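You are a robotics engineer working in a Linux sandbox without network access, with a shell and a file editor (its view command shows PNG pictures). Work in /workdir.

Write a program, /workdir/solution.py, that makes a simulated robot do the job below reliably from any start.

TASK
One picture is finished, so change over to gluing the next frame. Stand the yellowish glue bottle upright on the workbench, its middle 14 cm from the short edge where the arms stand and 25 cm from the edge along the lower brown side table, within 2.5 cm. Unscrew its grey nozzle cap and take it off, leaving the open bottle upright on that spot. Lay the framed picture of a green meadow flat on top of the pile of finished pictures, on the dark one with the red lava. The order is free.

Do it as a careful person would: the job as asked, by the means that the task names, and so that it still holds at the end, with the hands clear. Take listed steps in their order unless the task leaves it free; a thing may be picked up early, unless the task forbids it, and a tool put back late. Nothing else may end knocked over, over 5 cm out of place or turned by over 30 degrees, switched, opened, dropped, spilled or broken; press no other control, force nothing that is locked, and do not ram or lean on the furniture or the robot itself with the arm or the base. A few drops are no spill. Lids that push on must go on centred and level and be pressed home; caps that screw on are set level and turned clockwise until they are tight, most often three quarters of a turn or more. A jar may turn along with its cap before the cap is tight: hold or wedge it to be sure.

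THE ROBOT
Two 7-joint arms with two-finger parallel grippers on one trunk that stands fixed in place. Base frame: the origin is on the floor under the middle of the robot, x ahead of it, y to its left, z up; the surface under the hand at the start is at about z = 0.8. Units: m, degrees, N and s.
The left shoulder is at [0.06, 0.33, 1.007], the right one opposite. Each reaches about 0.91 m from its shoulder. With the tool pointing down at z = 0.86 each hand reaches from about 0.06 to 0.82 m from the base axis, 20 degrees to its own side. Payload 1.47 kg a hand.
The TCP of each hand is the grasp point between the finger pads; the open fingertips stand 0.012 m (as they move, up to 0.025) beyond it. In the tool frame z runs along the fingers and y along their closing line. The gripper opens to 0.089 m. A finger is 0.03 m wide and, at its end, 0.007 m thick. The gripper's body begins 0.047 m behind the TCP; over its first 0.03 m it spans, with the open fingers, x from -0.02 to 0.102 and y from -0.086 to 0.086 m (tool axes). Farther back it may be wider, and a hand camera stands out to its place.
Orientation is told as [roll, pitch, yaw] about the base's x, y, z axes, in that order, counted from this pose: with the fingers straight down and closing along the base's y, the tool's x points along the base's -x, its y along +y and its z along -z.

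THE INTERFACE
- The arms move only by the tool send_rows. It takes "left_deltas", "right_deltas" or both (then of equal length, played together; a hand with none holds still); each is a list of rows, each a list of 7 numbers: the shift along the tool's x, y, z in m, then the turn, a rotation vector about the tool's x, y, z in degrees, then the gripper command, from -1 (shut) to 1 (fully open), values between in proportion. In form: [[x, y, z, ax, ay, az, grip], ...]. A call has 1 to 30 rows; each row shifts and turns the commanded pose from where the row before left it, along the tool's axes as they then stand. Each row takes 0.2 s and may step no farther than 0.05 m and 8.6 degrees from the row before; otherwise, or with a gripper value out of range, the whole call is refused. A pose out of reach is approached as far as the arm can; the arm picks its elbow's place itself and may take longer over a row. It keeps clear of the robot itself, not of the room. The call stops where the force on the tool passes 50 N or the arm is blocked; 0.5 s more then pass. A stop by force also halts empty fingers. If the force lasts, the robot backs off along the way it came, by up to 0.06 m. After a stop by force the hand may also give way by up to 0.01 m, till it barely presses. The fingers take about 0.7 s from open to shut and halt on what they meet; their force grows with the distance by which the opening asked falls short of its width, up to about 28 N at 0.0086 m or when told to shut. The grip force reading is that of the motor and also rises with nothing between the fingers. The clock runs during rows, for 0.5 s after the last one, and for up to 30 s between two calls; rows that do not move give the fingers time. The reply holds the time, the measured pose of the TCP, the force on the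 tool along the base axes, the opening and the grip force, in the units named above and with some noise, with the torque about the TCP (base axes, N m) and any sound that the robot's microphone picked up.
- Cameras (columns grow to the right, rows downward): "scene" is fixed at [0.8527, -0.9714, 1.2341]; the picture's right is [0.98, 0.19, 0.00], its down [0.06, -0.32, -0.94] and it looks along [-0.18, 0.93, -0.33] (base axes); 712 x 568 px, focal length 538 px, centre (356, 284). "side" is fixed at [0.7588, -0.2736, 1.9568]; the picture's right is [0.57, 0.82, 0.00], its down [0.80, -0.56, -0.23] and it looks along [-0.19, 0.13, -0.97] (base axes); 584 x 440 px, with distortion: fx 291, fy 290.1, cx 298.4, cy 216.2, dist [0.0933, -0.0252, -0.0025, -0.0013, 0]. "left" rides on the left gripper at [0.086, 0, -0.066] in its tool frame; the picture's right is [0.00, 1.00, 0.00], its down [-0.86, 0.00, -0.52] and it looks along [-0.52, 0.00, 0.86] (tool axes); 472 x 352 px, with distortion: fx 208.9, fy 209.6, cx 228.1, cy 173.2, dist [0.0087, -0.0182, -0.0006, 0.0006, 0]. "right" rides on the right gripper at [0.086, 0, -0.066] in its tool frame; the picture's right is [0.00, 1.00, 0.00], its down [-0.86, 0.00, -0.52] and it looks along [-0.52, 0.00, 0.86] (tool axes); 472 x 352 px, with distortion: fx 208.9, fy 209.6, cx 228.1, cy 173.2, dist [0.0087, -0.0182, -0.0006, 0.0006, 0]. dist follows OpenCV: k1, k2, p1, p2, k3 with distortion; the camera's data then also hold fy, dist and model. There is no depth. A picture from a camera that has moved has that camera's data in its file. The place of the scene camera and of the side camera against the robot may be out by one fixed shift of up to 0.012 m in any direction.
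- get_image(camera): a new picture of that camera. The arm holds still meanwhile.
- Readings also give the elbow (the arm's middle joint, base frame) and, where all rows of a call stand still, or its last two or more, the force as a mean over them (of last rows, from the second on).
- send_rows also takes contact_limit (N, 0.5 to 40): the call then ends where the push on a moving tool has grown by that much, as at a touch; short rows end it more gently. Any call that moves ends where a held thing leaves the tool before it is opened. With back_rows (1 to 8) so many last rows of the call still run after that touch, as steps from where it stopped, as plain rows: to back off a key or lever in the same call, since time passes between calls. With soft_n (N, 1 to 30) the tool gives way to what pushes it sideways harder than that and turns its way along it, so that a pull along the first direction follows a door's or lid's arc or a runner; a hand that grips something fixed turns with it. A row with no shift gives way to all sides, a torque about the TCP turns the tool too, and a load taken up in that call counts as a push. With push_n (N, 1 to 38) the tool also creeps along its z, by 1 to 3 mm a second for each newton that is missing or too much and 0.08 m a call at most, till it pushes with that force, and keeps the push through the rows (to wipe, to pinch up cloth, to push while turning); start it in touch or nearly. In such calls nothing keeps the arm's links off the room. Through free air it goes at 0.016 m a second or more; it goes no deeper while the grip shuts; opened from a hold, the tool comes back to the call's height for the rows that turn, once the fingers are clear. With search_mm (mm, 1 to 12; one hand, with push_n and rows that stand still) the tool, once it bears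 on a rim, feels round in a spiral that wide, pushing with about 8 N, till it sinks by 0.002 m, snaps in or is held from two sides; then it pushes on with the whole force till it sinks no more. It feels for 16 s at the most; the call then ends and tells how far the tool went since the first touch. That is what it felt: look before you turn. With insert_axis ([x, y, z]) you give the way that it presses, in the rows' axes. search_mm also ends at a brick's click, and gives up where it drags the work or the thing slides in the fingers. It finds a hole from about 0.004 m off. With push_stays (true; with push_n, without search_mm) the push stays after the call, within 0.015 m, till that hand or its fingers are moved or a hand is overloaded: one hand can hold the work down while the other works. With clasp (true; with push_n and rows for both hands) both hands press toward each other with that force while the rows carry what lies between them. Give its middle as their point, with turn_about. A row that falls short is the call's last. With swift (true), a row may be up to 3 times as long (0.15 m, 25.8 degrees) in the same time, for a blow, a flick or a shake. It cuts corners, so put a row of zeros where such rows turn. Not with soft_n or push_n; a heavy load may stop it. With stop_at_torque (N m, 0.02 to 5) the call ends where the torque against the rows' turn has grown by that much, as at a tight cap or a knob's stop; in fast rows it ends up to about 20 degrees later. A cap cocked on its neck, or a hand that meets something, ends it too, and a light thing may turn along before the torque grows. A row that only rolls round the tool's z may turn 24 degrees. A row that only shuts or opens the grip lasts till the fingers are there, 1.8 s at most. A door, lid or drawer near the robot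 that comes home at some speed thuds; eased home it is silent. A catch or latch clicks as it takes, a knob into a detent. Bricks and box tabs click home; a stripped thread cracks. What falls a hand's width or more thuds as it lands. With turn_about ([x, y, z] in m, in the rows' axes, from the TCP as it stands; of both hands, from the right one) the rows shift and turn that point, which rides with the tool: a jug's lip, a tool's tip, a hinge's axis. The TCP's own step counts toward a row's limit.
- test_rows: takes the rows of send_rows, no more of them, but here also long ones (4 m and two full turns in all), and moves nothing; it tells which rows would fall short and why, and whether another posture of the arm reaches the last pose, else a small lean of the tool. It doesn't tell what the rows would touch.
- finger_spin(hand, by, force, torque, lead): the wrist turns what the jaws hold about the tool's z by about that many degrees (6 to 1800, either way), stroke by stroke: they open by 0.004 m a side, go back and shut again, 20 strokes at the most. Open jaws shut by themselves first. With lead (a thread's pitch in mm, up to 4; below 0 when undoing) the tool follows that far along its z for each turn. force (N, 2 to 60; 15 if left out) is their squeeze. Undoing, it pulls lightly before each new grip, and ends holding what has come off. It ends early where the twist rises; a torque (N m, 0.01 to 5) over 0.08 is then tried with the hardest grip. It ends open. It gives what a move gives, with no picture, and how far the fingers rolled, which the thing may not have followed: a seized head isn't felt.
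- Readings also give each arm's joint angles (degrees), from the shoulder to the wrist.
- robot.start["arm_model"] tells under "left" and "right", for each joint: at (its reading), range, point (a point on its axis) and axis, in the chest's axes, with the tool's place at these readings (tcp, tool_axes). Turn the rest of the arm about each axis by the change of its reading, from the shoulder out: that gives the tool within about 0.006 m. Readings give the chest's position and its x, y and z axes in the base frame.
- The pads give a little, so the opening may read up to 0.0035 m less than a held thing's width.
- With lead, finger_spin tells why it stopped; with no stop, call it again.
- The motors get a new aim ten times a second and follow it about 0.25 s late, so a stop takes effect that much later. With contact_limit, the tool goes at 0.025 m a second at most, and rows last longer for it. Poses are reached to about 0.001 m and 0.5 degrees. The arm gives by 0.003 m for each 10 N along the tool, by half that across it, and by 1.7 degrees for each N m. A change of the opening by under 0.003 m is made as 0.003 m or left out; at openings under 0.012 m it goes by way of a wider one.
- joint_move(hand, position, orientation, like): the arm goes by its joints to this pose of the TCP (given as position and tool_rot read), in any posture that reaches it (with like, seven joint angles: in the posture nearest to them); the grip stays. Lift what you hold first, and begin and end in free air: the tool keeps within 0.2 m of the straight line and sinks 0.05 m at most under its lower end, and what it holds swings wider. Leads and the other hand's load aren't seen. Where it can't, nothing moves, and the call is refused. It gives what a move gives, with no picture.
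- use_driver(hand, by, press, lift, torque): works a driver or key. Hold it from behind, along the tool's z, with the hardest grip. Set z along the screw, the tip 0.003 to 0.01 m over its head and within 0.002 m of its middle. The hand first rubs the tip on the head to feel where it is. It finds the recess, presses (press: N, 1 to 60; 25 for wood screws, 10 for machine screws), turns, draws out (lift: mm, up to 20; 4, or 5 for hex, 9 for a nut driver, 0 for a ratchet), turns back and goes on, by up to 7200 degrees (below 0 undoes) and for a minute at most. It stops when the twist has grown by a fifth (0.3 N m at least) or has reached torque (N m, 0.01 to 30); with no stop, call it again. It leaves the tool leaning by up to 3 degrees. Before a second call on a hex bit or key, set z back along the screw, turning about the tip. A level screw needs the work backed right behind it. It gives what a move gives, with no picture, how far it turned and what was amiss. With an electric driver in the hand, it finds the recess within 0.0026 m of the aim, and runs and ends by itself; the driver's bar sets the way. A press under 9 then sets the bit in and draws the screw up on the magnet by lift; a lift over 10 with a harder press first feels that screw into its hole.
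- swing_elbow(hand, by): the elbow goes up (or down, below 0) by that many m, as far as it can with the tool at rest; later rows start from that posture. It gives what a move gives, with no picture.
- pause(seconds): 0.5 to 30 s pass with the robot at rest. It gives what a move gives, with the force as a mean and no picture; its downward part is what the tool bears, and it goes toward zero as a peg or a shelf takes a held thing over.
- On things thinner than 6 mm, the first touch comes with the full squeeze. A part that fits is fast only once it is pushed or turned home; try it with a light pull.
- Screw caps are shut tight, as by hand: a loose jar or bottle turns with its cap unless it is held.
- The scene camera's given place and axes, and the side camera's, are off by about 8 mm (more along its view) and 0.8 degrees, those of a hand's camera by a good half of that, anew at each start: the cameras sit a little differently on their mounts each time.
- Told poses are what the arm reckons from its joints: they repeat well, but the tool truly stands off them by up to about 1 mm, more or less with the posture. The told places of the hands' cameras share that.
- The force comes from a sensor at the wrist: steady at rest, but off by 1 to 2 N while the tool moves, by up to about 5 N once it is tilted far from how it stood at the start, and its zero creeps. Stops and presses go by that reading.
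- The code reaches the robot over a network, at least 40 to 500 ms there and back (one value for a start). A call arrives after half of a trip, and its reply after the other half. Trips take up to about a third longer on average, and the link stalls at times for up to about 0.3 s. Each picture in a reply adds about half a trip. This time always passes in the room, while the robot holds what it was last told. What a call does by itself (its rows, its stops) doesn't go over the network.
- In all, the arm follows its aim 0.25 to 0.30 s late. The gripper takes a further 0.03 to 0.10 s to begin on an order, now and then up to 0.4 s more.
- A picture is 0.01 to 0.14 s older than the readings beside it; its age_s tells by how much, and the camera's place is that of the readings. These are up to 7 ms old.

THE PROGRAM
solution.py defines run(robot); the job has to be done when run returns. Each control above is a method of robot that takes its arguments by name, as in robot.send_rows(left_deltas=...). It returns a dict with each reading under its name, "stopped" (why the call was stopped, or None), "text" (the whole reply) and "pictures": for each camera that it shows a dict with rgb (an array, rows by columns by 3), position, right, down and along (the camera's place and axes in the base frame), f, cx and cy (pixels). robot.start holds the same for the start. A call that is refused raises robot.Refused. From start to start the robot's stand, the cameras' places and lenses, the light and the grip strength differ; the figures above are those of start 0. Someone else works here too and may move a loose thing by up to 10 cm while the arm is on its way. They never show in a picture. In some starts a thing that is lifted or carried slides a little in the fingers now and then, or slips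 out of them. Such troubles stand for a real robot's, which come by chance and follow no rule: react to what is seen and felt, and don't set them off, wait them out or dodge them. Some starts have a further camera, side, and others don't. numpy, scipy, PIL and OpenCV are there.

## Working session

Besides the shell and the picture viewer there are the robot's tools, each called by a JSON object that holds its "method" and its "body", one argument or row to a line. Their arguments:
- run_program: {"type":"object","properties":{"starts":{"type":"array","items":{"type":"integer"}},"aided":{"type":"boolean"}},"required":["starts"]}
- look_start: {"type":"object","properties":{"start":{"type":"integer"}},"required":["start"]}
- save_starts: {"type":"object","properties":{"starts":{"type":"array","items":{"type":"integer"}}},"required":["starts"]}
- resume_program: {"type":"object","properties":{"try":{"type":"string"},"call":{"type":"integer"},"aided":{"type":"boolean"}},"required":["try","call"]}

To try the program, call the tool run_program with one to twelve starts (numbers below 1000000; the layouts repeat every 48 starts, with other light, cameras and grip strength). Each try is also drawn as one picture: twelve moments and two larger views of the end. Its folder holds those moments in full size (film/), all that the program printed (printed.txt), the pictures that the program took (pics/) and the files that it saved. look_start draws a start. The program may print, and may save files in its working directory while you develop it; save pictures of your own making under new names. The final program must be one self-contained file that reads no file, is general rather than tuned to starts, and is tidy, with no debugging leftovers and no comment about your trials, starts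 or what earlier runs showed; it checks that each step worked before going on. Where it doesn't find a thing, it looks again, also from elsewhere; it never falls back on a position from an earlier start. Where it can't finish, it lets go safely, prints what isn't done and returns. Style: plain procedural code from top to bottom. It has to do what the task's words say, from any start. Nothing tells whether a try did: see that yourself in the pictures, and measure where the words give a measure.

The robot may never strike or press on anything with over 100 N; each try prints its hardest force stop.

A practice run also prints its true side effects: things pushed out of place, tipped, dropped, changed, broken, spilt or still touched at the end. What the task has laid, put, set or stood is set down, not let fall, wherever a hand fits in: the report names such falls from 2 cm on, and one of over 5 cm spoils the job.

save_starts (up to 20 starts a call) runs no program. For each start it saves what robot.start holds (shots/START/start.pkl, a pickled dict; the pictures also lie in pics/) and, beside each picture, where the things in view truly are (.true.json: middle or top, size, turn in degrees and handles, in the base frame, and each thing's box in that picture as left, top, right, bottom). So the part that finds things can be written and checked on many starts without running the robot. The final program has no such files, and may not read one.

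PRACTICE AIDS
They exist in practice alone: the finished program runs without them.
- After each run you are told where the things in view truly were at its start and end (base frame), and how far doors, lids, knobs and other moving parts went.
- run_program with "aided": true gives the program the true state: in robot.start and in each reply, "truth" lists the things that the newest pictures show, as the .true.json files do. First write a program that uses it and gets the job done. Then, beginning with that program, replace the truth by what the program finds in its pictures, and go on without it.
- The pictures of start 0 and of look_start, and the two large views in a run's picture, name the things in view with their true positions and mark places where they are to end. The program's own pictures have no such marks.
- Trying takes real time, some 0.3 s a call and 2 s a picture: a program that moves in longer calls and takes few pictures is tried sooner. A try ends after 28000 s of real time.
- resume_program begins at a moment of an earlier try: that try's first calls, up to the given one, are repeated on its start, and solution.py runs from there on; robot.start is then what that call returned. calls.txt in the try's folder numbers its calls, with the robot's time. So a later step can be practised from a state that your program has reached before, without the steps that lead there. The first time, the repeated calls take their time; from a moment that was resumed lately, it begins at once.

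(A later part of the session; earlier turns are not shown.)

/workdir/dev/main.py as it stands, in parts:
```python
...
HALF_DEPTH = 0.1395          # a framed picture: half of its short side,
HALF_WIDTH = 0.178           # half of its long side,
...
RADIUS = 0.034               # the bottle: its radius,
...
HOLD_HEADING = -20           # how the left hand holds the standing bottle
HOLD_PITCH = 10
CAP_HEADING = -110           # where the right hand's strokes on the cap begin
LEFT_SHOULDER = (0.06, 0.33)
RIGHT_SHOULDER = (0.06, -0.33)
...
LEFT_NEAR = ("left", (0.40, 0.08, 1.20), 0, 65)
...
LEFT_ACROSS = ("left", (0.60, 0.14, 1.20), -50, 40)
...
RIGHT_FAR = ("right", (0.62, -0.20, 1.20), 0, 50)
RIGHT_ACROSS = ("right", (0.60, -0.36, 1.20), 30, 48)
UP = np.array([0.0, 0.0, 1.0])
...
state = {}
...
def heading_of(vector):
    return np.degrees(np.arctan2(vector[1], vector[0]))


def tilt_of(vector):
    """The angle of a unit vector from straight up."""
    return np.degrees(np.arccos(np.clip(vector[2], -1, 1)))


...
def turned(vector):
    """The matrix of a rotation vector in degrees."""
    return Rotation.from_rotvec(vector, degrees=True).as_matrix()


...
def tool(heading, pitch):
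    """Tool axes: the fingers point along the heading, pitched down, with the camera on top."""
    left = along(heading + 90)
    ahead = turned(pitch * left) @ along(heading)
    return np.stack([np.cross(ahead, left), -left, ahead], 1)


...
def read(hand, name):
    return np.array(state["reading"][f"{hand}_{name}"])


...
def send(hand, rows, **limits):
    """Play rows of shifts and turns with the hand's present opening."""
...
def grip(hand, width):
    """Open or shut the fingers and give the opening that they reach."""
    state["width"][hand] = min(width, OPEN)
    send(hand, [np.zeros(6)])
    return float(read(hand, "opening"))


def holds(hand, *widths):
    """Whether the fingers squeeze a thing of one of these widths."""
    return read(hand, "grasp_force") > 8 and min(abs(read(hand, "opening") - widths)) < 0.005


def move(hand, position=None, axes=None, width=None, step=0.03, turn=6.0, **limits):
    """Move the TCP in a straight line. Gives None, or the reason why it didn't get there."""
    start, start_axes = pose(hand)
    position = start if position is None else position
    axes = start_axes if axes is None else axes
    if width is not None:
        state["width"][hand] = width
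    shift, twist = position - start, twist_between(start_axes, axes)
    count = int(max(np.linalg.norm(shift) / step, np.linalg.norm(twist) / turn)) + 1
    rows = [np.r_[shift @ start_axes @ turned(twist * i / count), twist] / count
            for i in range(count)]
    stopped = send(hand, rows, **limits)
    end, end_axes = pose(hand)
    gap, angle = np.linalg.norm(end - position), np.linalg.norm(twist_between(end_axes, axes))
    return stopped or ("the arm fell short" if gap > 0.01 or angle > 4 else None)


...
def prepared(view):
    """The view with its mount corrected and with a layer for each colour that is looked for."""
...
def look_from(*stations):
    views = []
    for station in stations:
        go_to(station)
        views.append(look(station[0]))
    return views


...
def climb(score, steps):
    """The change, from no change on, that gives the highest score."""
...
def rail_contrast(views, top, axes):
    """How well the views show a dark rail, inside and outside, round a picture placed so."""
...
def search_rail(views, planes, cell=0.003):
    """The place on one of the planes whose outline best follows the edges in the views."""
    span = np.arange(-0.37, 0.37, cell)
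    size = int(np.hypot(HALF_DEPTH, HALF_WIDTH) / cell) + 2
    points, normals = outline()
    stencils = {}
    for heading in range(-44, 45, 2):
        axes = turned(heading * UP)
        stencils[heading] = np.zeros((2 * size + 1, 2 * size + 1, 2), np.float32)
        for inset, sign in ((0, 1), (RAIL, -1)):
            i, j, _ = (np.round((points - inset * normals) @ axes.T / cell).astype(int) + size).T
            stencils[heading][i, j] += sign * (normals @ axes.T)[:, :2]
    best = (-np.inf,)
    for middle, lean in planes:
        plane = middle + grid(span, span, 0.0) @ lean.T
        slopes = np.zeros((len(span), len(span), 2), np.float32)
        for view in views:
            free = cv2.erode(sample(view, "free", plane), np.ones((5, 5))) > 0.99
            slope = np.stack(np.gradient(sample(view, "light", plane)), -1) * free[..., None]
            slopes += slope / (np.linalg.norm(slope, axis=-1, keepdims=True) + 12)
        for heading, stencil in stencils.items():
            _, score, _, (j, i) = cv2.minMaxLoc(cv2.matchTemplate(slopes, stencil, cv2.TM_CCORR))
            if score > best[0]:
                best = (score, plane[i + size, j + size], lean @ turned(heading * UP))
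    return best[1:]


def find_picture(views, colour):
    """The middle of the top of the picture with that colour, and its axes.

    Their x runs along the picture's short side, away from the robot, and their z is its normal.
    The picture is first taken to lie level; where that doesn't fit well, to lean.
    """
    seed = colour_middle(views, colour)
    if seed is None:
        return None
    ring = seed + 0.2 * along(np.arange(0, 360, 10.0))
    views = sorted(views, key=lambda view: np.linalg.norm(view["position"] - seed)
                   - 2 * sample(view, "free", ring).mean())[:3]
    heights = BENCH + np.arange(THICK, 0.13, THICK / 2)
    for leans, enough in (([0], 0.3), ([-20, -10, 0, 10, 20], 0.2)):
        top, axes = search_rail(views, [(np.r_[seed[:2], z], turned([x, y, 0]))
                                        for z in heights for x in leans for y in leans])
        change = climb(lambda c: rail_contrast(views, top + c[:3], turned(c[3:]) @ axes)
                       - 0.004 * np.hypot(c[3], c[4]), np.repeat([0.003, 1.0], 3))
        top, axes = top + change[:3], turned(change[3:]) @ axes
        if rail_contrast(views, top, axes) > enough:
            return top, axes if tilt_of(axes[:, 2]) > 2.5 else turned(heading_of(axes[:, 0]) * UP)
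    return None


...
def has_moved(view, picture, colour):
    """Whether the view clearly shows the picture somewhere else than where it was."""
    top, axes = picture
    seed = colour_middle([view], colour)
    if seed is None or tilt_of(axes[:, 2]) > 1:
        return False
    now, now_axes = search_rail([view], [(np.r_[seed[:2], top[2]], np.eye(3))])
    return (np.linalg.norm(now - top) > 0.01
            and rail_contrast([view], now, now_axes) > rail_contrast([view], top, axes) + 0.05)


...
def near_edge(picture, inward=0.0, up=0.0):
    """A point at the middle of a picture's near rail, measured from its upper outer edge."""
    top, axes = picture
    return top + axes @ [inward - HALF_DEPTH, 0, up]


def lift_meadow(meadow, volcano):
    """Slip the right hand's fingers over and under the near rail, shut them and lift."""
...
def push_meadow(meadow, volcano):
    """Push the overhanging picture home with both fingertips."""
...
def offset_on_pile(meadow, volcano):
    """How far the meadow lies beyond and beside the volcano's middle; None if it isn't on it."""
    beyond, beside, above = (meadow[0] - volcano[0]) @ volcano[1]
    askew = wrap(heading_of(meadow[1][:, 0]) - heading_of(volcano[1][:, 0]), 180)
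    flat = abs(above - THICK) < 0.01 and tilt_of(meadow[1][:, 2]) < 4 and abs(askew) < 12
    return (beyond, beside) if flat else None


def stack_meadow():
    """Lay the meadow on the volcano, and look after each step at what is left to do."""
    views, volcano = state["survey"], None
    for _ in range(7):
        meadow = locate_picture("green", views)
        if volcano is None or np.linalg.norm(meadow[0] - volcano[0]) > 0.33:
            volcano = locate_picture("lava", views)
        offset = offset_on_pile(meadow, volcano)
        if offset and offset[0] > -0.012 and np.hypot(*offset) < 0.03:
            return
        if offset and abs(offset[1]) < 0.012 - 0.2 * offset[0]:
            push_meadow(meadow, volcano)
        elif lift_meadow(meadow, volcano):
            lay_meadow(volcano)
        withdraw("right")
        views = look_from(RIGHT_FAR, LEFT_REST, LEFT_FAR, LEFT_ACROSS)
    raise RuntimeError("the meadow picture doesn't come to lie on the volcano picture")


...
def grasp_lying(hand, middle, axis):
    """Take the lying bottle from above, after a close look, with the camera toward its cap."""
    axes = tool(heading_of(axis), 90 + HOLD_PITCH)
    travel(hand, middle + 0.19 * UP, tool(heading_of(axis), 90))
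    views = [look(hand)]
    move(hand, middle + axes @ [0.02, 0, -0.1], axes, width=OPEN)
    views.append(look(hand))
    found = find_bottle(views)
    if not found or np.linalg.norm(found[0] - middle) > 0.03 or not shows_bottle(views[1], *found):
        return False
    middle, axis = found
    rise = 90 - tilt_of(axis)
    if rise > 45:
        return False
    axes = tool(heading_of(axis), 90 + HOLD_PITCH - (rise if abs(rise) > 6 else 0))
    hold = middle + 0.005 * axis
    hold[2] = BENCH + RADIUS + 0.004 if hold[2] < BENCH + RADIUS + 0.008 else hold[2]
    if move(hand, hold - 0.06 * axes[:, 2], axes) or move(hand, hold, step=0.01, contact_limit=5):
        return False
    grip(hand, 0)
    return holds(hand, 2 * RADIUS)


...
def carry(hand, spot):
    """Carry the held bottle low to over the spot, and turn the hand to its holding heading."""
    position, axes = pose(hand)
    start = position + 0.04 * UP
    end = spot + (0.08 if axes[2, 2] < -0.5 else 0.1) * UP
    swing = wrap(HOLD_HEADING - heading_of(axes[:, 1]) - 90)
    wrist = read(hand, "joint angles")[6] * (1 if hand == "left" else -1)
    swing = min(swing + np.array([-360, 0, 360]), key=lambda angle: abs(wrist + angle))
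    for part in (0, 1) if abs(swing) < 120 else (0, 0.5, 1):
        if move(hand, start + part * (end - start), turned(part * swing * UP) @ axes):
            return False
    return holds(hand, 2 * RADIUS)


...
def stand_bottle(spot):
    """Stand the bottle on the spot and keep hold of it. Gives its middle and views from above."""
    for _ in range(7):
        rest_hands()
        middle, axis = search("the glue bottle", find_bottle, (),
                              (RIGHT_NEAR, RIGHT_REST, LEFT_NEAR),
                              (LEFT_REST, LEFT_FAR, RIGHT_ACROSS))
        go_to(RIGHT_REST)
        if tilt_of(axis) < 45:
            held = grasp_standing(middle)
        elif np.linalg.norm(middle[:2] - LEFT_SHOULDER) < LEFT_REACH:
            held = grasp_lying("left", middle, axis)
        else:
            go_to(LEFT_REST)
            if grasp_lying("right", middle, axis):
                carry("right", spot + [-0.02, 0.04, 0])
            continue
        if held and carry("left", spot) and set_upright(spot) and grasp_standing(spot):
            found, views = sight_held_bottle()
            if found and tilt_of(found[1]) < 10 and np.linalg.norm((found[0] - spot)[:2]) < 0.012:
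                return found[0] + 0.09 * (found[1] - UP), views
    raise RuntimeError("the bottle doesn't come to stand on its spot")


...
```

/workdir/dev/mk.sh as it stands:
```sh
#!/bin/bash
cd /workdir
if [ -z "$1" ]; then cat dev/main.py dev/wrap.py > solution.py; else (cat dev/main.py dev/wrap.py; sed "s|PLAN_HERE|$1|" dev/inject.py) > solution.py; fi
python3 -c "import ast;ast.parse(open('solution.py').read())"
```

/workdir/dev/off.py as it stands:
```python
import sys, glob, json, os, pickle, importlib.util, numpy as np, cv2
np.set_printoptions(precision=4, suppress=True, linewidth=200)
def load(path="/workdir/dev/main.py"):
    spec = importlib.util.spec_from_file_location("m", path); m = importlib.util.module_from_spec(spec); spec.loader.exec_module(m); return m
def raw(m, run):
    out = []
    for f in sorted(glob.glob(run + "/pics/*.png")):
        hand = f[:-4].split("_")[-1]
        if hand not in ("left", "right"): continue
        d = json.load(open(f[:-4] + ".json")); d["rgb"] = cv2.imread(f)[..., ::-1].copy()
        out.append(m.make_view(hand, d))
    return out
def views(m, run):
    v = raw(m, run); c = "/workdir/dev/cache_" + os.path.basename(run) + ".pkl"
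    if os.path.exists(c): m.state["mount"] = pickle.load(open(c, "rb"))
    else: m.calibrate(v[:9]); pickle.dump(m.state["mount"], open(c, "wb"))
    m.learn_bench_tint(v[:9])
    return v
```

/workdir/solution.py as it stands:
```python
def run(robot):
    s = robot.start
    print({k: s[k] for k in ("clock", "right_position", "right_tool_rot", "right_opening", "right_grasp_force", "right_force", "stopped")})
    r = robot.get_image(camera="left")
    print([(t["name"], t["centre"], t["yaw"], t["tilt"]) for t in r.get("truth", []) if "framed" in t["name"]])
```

```bash
cd /workdir && python3 - <<'EOF'
s = open('dev/main.py').read()
def rep(a, b):
    global s
    assert s.count(a) == 1, (a, s.count(a))
    s = s.replace(a, b)

# several guesses for a picture
rep('''    """The place on one of the planes whose outline best follows the edges in the views."""
''', '''    """For each plane the place whose outline best follows the edges in the views; best first."""
''')
rep('''    best = (-np.inf,)
    for middle, lean in planes:
''', '''    found = []
    for middle, lean in planes:
''')
rep('''        for heading, stencil in stencils.items():
            _, score, _, (j, i) = cv2.minMaxLoc(cv2.matchTemplate(slopes, stencil, cv2.TM_CCORR))
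            if score > best[0]:
                best = (score, plane[i + size, j + size], lean @ turned(heading * UP))
    return best[1:]
''', '''        best = (-np.inf,)
        for heading, stencil in stencils.items():
            _, score, _, (j, i) = cv2.minMaxLoc(cv2.matchTemplate(slopes, stencil, cv2.TM_CCORR))
            if score > best[0]:
                best = (score, plane[i + size, j + size].copy(), lean @ turned(heading * UP))
        found.append(best)
    return [place[1:] for place in sorted(found, key=lambda place: -place[0])]


def fit_rail(views, top, axes):
    """The place near this one where the views show the rail best."""
    change = climb(lambda c: rail_contrast(views, top + c[:3], turned(c[3:]) @ axes)
                   - 0.004 * np.hypot(c[3], c[4]), np.repeat([0.003, 1.0], 3))
    return top + change[:3], turned(change[3:]) @ axes
''')
rep('''        top, axes = search_rail(views, [(np.r_[seed[:2], z], turned([x, y, 0]))
                                        for z in heights for x in leans for y in leans])
        change = climb(lambda c: rail_contrast(views, top + c[:3], turned(c[3:]) @ axes)
                       - 0.004 * np.hypot(c[3], c[4]), np.repeat([0.003, 1.0], 3))
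        top, axes = top + change[:3], turned(change[3:]) @ axes
''', '''        guesses = search_rail(views, [(np.r_[seed[:2], z], turned([x, y, 0]))
                                      for z in heights for x in leans for y in leans])
        top, axes = max((fit_rail(views, *guess) for guess in guesses[:4]),
                        key=lambda fit: rail_contrast(views, *fit))
''')
rep('''np.eye(3))])
    return (np.linalg''', '''np.eye(3))])[0]
    return (np.linalg''')
open('dev/main.py', 'w').write(s)
EOF
cat > dev/t2.py <<'EOF'
from off import *
import time
cv2.setNumThreads(1)
old, new = load("/workdir/dev/final_v2.py"), load()
runs = sorted(glob.glob("/workdir/runs/024_*") + glob.glob("/workdir/runs/033_*") + glob.glob("/workdir/runs/036_*"))[int(sys.argv[1])::2]
for run in runs:
    v = views(new, run); old.state.update(new.state)
    line = os.path.basename(run)
    x0 = None
    for name, sl, col in (("volc", slice(2, 9), "lava"), ("mead", slice(2, 9), "green"), ("laid", slice(11, 15), "green"), ("pushed", slice(15, 19), "green")):
        w = [new.prepared(x) for x in v[sl]]
        res = []
        for m in (old, new):
            t = time.time(); r = m.find_picture(w, col); t = time.time() - t
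            if r is None: res.append("None"); continue
            top = r[0]
            if x0 is None: x0 = min((0.828, 0.878, 0.928), key=lambda x: abs(x - top[0]))
            ref = dict(volc=[x0, -0.202, 0.888], mead=[x0 - 0.148, 0.19, 0.888], laid=[x0 - 0.078, -0.207, 0.91], pushed=[x0, -0.202, 0.91])[name]
            res.append(",".join("%d" % round(e * 1000) for e in top - ref) + ("" if m.tilt_of(r[1][:, 2]) < 1 else "T%.0f" % m.tilt_of(r[1][:, 2])))
        line += " | " + (res[0] if res[0] == res[1] else res[0] + " -> " + res[1])
    print(line, "%.1fs" % t, flush=True)
EOF
cd dev && (OMP_NUM_THREADS=1 OPENBLAS_NUM_THREADS=1 python3 t2.py 0 > a.txt & OMP_NUM_THREADS=1 OPENBLAS_NUM_THREADS=1 python3 t2.py 1 > b.txt; wait); cat a.txt b.txt
```

```text
024_start100 | 0,0,-1 | 0,0,-1 | 4,0,-1 | 0,1,-1 2.3s
024_start1190 | 0,1,0 | 0,1,0 | 4,0,-1 | -1,2,-1 2.5s
024_start203 | 1,0,-3 | 0,1,0 | 6,-1,-1 | -7,14,9 -> 1,-1,-2 2.7s
024_start457 | 1,-2,-3 | 2,-1,-1 | 4,-3,-3 | 1,-1,-3 2.3s
024_start672 | 0,4,-2 | 0,0,-1 | 3,4,0 | -5,3,0 2.4s
024_start845 | 0,0,0 | 0,0,0 | 6,0,-1 | -1,0,0 2.4s
033_start1440 | 1,1,0 | 0,0,0 -> 0,1,0 | 6,2,0 | -4,2,1 2.4s
033_start1638 | 1,4,-1 -> -5,3,-1 | 0,-1,1 | 5,9,1 | -4,6,1 2.4s
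033_start1836 | 1,4,-2 -> -6,0,-1 | -1,0,0 | 6,6,0 | -4,4,0 2.6s
033_start2034 | -5,0,-1 | -1,1,0 | 2,1,-1 | -5,2,-1 2.2s
033_start2212 | 0,2,-1 -> 0,2,0 | 0,1,0 | 4,3,-1 | 0,2,-1 2.4s
033_start2402 | -2,0,1 | -2,-2,1 | 1,5,1 | -5,5,1 2.8s
036_start107890 | 0,0,-1 | 0,-1,0 | 5,2,0 | 0,1,1 2.4s
036_start30001 | 0,0,-1 | 0,0,-1 | 5,1,0 | 0,1,0 2.6s
036_start41234 | -1,1,-4 | -1,0,-2 | 5,3,-2 | -2,3,-2 2.4s
036_start52347 | 0,4,-1 | 0,0,0 | 5,3,0 | -1,1,0 2.3s
036_start63456 | 0,0,-1 -> 1,2,-3 | -1,0,0 | 9,2,-1 | -2,2,-1 2.3s
036_start85678 | 1,-1,-2 | 1,-1,-1 | 5,-2,-1 | -7,15,11 -> 1,-1,-1 2.4s
024_start1013 | 0,1,-1 | 0,0,0 | 4,1,0 | 0,2,-1 2.3s
024_start1277 | -1,0,-2 -> 0,3,-3 | -1,-1,-1 | 5,2,-1 | -2,0,-1 2.5s
024_start311 | 0,4,-2 | -1,0,1 | 3,8,0 | -1,7,0 2.3s
024_start566 | 0,4,-2 | -1,-1,-1 | 5,8,0 | -1,4,0 2.4s
024_start789 | 0,0,0 | 0,0,-1 | 4,1,0 | 0,2,0 2.4s
024_start937 | 0,1,-1 | 0,-1,0 | 5,2,0 | 1,0,0 2.3s
033_start1539 | -1,3,1 | 0,-1,2 | -39,4,1 | -23,15,11 -> -14,7,2 2.5s
033_start1737 | 0,4,-2 | -1,-1,-1 | 5,4,-1 | -3,4,-1 2.5s
033_start1935 | 0,3,-2 -> -7,-1,-1 | -1,-1,1 | 3,7,0 | -3,2,0 2.4s
033_start2113 | -1,1,-1 | -1,1,-1 | 1,1,-1 | -2,2,-1 2.2s
033_start2311 | 1,-1,1 | 1,-1,0 | 6,-1,0 | 1,0,1 2.3s
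033_start2501 | 0,0,-2 | 0,0,-1 | 5,1,-1 | 0,1,-1 2.4s
036_start218901 | 0,0,-1 | -1,0,0 | 5,2,0 | 0,2,-1 2.6s
036_start329012 | 1,0,-2 | 0,1,-1 | 5,-1,-1 | 1,0,-1 2.5s
036_start440123 | 0,1,-1 | 0,1,-1 | 4,1,-1 | 0,2,0 2.5s
036_start551235 | -5,0,-2 | -1,2,0 | 1,1,-1 | -3,1,-1 2.3s
036_start74561 | 0,2,-1 -> 1,4,-2 | -1,0,0 | 5,4,0 | -1,2,0 2.3s
036_start96789 | 0,0,-1 | 0,0,0 | 5,2,0 | -1,2,-1 2.3s
```

```bash
cd /workdir && python3 - <<'EOF'
s = open('dev/main.py').read()
def rep(a, b):
    global s
    assert s.count(a) == 1, (a, s.count(a))
    s = s.replace(a, b)

rep('''def stack_meadow():
''', '''def has_room(meadow, volcano):
    """Whether the meadow's near rail is far enough from the volcano to get a finger under it."""
    beyond, beside, _ = (near_edge(meadow) - volcano[0]) @ volcano[1]
    return abs(beyond) > HALF_DEPTH + 0.04 or abs(beside) > HALF_WIDTH + 0.02


def stack_meadow():
''')
rep('''        offset = offset_on_pile(meadow, volcano)
        if offset and offset[0] > -0.012 and np.hypot(*offset) < 0.03:
            return
        if offset and abs(offset[1]) < 0.012 - 0.2 * offset[0]:
            push_meadow(meadow, volcano)
        elif lift_meadow(meadow, volcano):
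''', '''        offset, room = offset_on_pile(meadow, volcano), has_room(meadow, volcano)
        short = offset and offset[0] < -0.012
        if offset and not short and np.hypot(*offset) < 0.03:
            return
        if short and (abs(offset[1]) < 0.012 - 0.2 * offset[0] or not room):
            push_meadow(meadow, volcano)
        elif not room:
            views = look_from(RIGHT_ACROSS, LEFT_NEAR, LEFT_ACROSS, RIGHT_FAR)
            continue
        elif lift_meadow(meadow, volcano):
''')

rep('''HOLD_PITCH = 10
''', '''HOLD_PITCH = 10
NOZZLE_UP = 20               # how far above level the nozzle is carried
''')
rep('''def move(hand, position=None, axes=None, width=None, step=0.03, turn=6.0, **limits):
    """Move the TCP in a straight line. Gives None, or the reason why it didn't get there."""
''', '''def move(hand, position=None, axes=None, width=None, step=0.03, turn=6.0, grip_first=False,
         **limits):
    """Move the TCP in a straight line. Gives None, or the reason why it didn't get there."""
''')
rep('''    stopped = send(hand, rows, **limits)
''', '''    stopped = send(hand, [np.zeros(6)] + rows if grip_first else rows, **limits)
''')
rep('''    """Take the lying bottle from above, after a close look, with the camera toward its cap."""
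''', '''    """Lift the lying bottle from above, after a close look, with the camera toward its cap.

    Squeezed with its nozzle down it gives glue, so the nozzle is raised as the fingers shut.
    """
''')
rep('''        return False
    grip(hand, 0)
    return holds(hand, 2 * RADIUS)
''', '''        return False
    raised = tool(heading_of(axis), 90 + HOLD_PITCH - max(rise, NOZZLE_UP))
    move(hand, hold + 0.06 * UP, raised, width=0.0, step=0.02, turn=8, grip_first=True)
    return holds(hand, 2 * RADIUS)
''')
rep('''    start = position + 0.04 * UP
    end = spot + (0.08 if axes[2, 2] < -0.5 else 0.1) * UP
''', '''    end = spot + 0.1 * UP
    start = np.r_[position[:2], max(position[2], end[2])]
''')
rep('''            if grasp_lying("right", middle, axis):
                carry("right", spot + [-0.02, 0.04, 0])
''', '''            nearer = spot + [-0.02, 0.04, 0]
            if grasp_lying("right", middle, axis) and carry("right", nearer):
                move("right", nearer + 0.06 * UP, tool(HOLD_HEADING, 85 + HOLD_PITCH))
''')
open('dev/main.py', 'w').write(s)
EOF
awk 'length>100{print FILENAME": "FNR": "length}' dev/main.py; sed -n '/^def grasp_lying/,/^# ---.*the cap/p' dev/main.py; cat dev/inject.py
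```

```text
def grasp_lying(hand, middle, axis):
    """Lift the lying bottle from above, after a close look, with the camera toward its cap.

    Squeezed with its nozzle down it gives glue, so the nozzle is raised as the fingers shut.
    """
    axes = tool(heading_of(axis), 90 + HOLD_PITCH)
    travel(hand, middle + 0.19 * UP, tool(heading_of(axis), 90))
    views = [look(hand)]
    move(hand, middle + axes @ [0.02, 0, -0.1], axes, width=OPEN)
    views.append(look(hand))
    found = find_bottle(views)
    if not found or np.linalg.norm(found[0] - middle) > 0.03 or not shows_bottle(views[1], *found):
        return False
    middle, axis = found
    rise = 90 - tilt_of(axis)
    if rise > 45:
        return False
    axes = tool(heading_of(axis), 90 + HOLD_PITCH - (rise if abs(rise) > 6 else 0))
    hold = middle + 0.005 * axis
    hold[2] = BENCH + RADIUS + 0.004 if hold[2] < BENCH + RADIUS + 0.008 else hold[2]
    if move(hand, hold - 0.06 * axes[:, 2], axes) or move(hand, hold, step=0.01, contact_limit=5):
        return False
    raised = tool(heading_of(axis), 90 + HOLD_PITCH - max(rise, NOZZLE_UP))
    move(hand, hold + 0.06 * UP, raised, width=0.0, step=0.02, turn=8, grip_first=True)
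    return holds(hand, 2 * RADIUS)


def grasp_standing(middle):
    """Close the left hand round the middle of the standing bottle."""
    axes = tool(HOLD_HEADING, HOLD_PITCH)
    hold = np.r_[middle[:2], BENCH + HALF_HEIGHT] - 0.006 * along(HOLD_HEADING)
    if np.linalg.norm(pose("left")[0] - hold) > 0.04:
        behind = hold - 0.09 * axes[:, 2]
        travel("left", behind + 0.2 * UP, axes, like=[83, 30, -20, 119, -123, 52, 159])
        move("left", behind + 0.02 * UP)
    if move("left", hold, axes, step=0.01, contact_limit=5):
        return False
    grip("left", 0)
    return holds("left", 2 * RADIUS)


def carry(hand, spot):
    """Carry the held bottle low to over the spot, and turn the hand to its holding heading."""
    position, axes = pose(hand)
    end = spot + 0.1 * UP
    start = np.r_[position[:2], max(position[2], end[2])]
    swing = wrap(HOLD_HEADING - heading_of(axes[:, 1]) - 90)
    wrist = read(hand, "joint angles")[6] * (1 if hand == "left" else -1)
    swing = min(swing + np.array([-360, 0, 360]), key=lambda angle: abs(wrist + angle))
    for part in (0, 1) if abs(swing) < 120 else (0, 0.5, 1):
        if move(hand, start + part * (end - start), turned(part * swing * UP) @ axes):
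            return False
    return holds(hand, 2 * RADIUS)


def set_upright(spot):
    """Turn the held bottle upright, see how it sits in the hand, and stand it on the spot."""
    for pitch in (55, HOLD_PITCH) if pose("left")[1][2, 2] < -0.5 else ():
        if move("left", spot + 0.09 * UP, tool(HOLD_HEADING, pitch), turn=4):
            return False
    position, axes = pose("left")
    middle, axis = sight_held_bottle()[0] or (position, UP)
    if not holds("left", 2 * RADIUS):
        return False
    hinge = along(HOLD_HEADING + 90)
    lean = np.cross(axis, UP) @ hinge
    righted = turned(np.clip(np.degrees(lean) if abs(lean) > 0.08 else 0, -7, 35) * hinge)
    x, y, _ = spot + righted @ (position - middle)
    if move("left", np.array([x, y, position[2]]), righted @ axes, step=0.01):
        return False
    if not move("left", np.array([x, y, BENCH + 0.048]), step=0.002, contact_limit=3):
        return False
    grip("left", OPEN)
    return True


def stand_bottle(spot):
    """Stand the bottle on the spot and keep hold of it. Gives its middle and views from above."""
    for _ in range(7):
        rest_hands()
        middle, axis = search("the glue bottle", find_bottle, (),
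                              (RIGHT_NEAR, RIGHT_REST, LEFT_NEAR),
                              (LEFT_REST, LEFT_FAR, RIGHT_ACROSS))
        go_to(RIGHT_REST)
        if tilt_of(axis) < 45:
            held = grasp_standing(middle)
        elif np.linalg.norm(middle[:2] - LEFT_SHOULDER) < LEFT_REACH:
            held = grasp_lying("left", middle, axis)
        else:
            go_to(LEFT_REST)
            nearer = spot + [-0.02, 0.04, 0]
            if grasp_lying("right", middle, axis) and carry("right", nearer):
                move("right", nearer + 0.06 * UP, tool(HOLD_HEADING, 85 + HOLD_PITCH))
            continue
        if held and carry("left", spot) and set_upright(spot) and grasp_standing(spot):
            found, views = sight_held_bottle()
            if found and tilt_of(found[1]) < 10 and np.linalg.norm((found[0] - spot)[:2]) < 0.012:
                return found[0] + 0.09 * (found[1] - UP), views
    raise RuntimeError("the bottle doesn't come to stand on its spot")


# ------------------------------------------------------------------ the cap

# ======== development: made-up troubles
import os as _os, glob as _gl
_PLAN = PLAN_HERE
_run2 = run
def _drop(hand, back=0.0):
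    state["width"][hand] = OPEN
    if back: send(hand, [np.zeros(6), [0, 0, -back, 0, 0, 0]], swift=True)
    else: grip(hand, OPEN)
    act("pause", seconds=1.5)
    _p("!!! dropped")
def _once(name, f):
    old = globals()[name]
    def g(*a):
        globals()[name] = old
        return f(*a)
    globals()[name] = g
def run(robot):
    k = [s for s in _PLAN if np.allclose(_pk.load(open(f"/workdir/shots/{s}/start.pkl", "rb"))["left_position"], robot.start["left_position"], atol=0.002)][0]
    kind, *p = _PLAN[k]
    print(k, _PLAN[k])
    if kind in ("bottle", "upright", "cap"): globals()["stack_meadow"] = lambda v: None
    if kind == "bottle":
        def f(hand, spot):
            shift_by(hand, 0.04 * UP)
            h0 = heading_of(pose(hand)[1][:, 1]) + 90
            a = pose(hand)[0]; b = spot + [p[0], p[1], 0.08]
            for t in (0.5, 1): move(hand, a + t * (b - a), tool(wrap(h0) + t * (p[2] - wrap(h0)), 100 if p[1] > -0.03 else 85))
            _drop(hand); shift_by(hand, 0.06 * UP); return False
        _once("carry", f)
    if kind == "upright":
        def f(spot):
            move("left", spot + 0.09 * UP, tool(HOLD_HEADING, 55), turn=4)
            move("left", spot + 0.09 * UP, tool(HOLD_HEADING, p[0]), turn=4)
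            _drop("left"); return False
        _once("set_upright", f)
    if kind == "cap":
        def f(place):
            a = pose("right")[0]; shift_by("right", p[0] * (place - a) * [1, 1, 0]); _drop("right"); withdraw("right"); return False
        _once("put_cap_down", f)
    if kind == "picture":
        globals()["open_bottle"] = lambda v: None
        def f(volcano):
            a = pose("right")[0]; b = near_edge(volcano, BITE - OVERHANG, THICK / 2)
            shift_by("right", p[0] * (b - a) * [1, 1, 0], step=0.015); grip("right", 0.028)
            send("right", [[0, 0, -0.09, 0, 0, 0]], swift=True); act("pause", seconds=1.5); _p("!!! dropped"); grip("right", 0)
        _once("lay_meadow", f)
    _run2(robot)
```

```bash
cd /workdir && sed -i 's/lambda v: None/lambda: None/g; /shift_by(hand, 0.04 \* UP)/d' dev/inject.py && dev/mk.sh '{26:("bottle",0,0.09,-90),27:("bottle",0,0.18,90),29:("bottle",0,0.11,-90),30:("bottle",0.08,0.3,180),31:("bottle",0.1,-0.06,-60),32:("bottle",0.04,-0.04,100),34:("bottle",0.03,0.02,130),35:("upright",40),36:("upright",10)}'; cat > dev/short.py <<'EOF'
import sys, glob, re
for d in sorted(glob.glob(f"/workdir/runs/{sys.argv[1]}_start*")):
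    L = open(d + "/log.txt").read().split("\n")
    print("==", d.split("/")[-1])
    last = None
    for i, l in enumerate(L):
        if "> glue bottle" in l: last = l.split("bottle")[1]
        m = re.match(r"\d+ (\w+) send_ (\w) t(\d+) (\[.*?\]) (\[.*?\])", l)
        if "!!!" in l or "REFUSED" in l: print("  ", l[:100], last)
        if m and m[1] in ("grasp_lying", "carry", "stand_bottle") and (" o 0.06" in l or "STOP" in l):
            nxt = [x.split("bottle")[1] for x in L[i + 1:i + 3] if "> glue bottle" in x]
            print("  ", m[1], m[2], m[3], m[4], m[5], "before", last, "after", nxt[:1], l[l.find("STOP"):][:60] if "STOP" in l else "")
EOF
```

```text
(no output)
```

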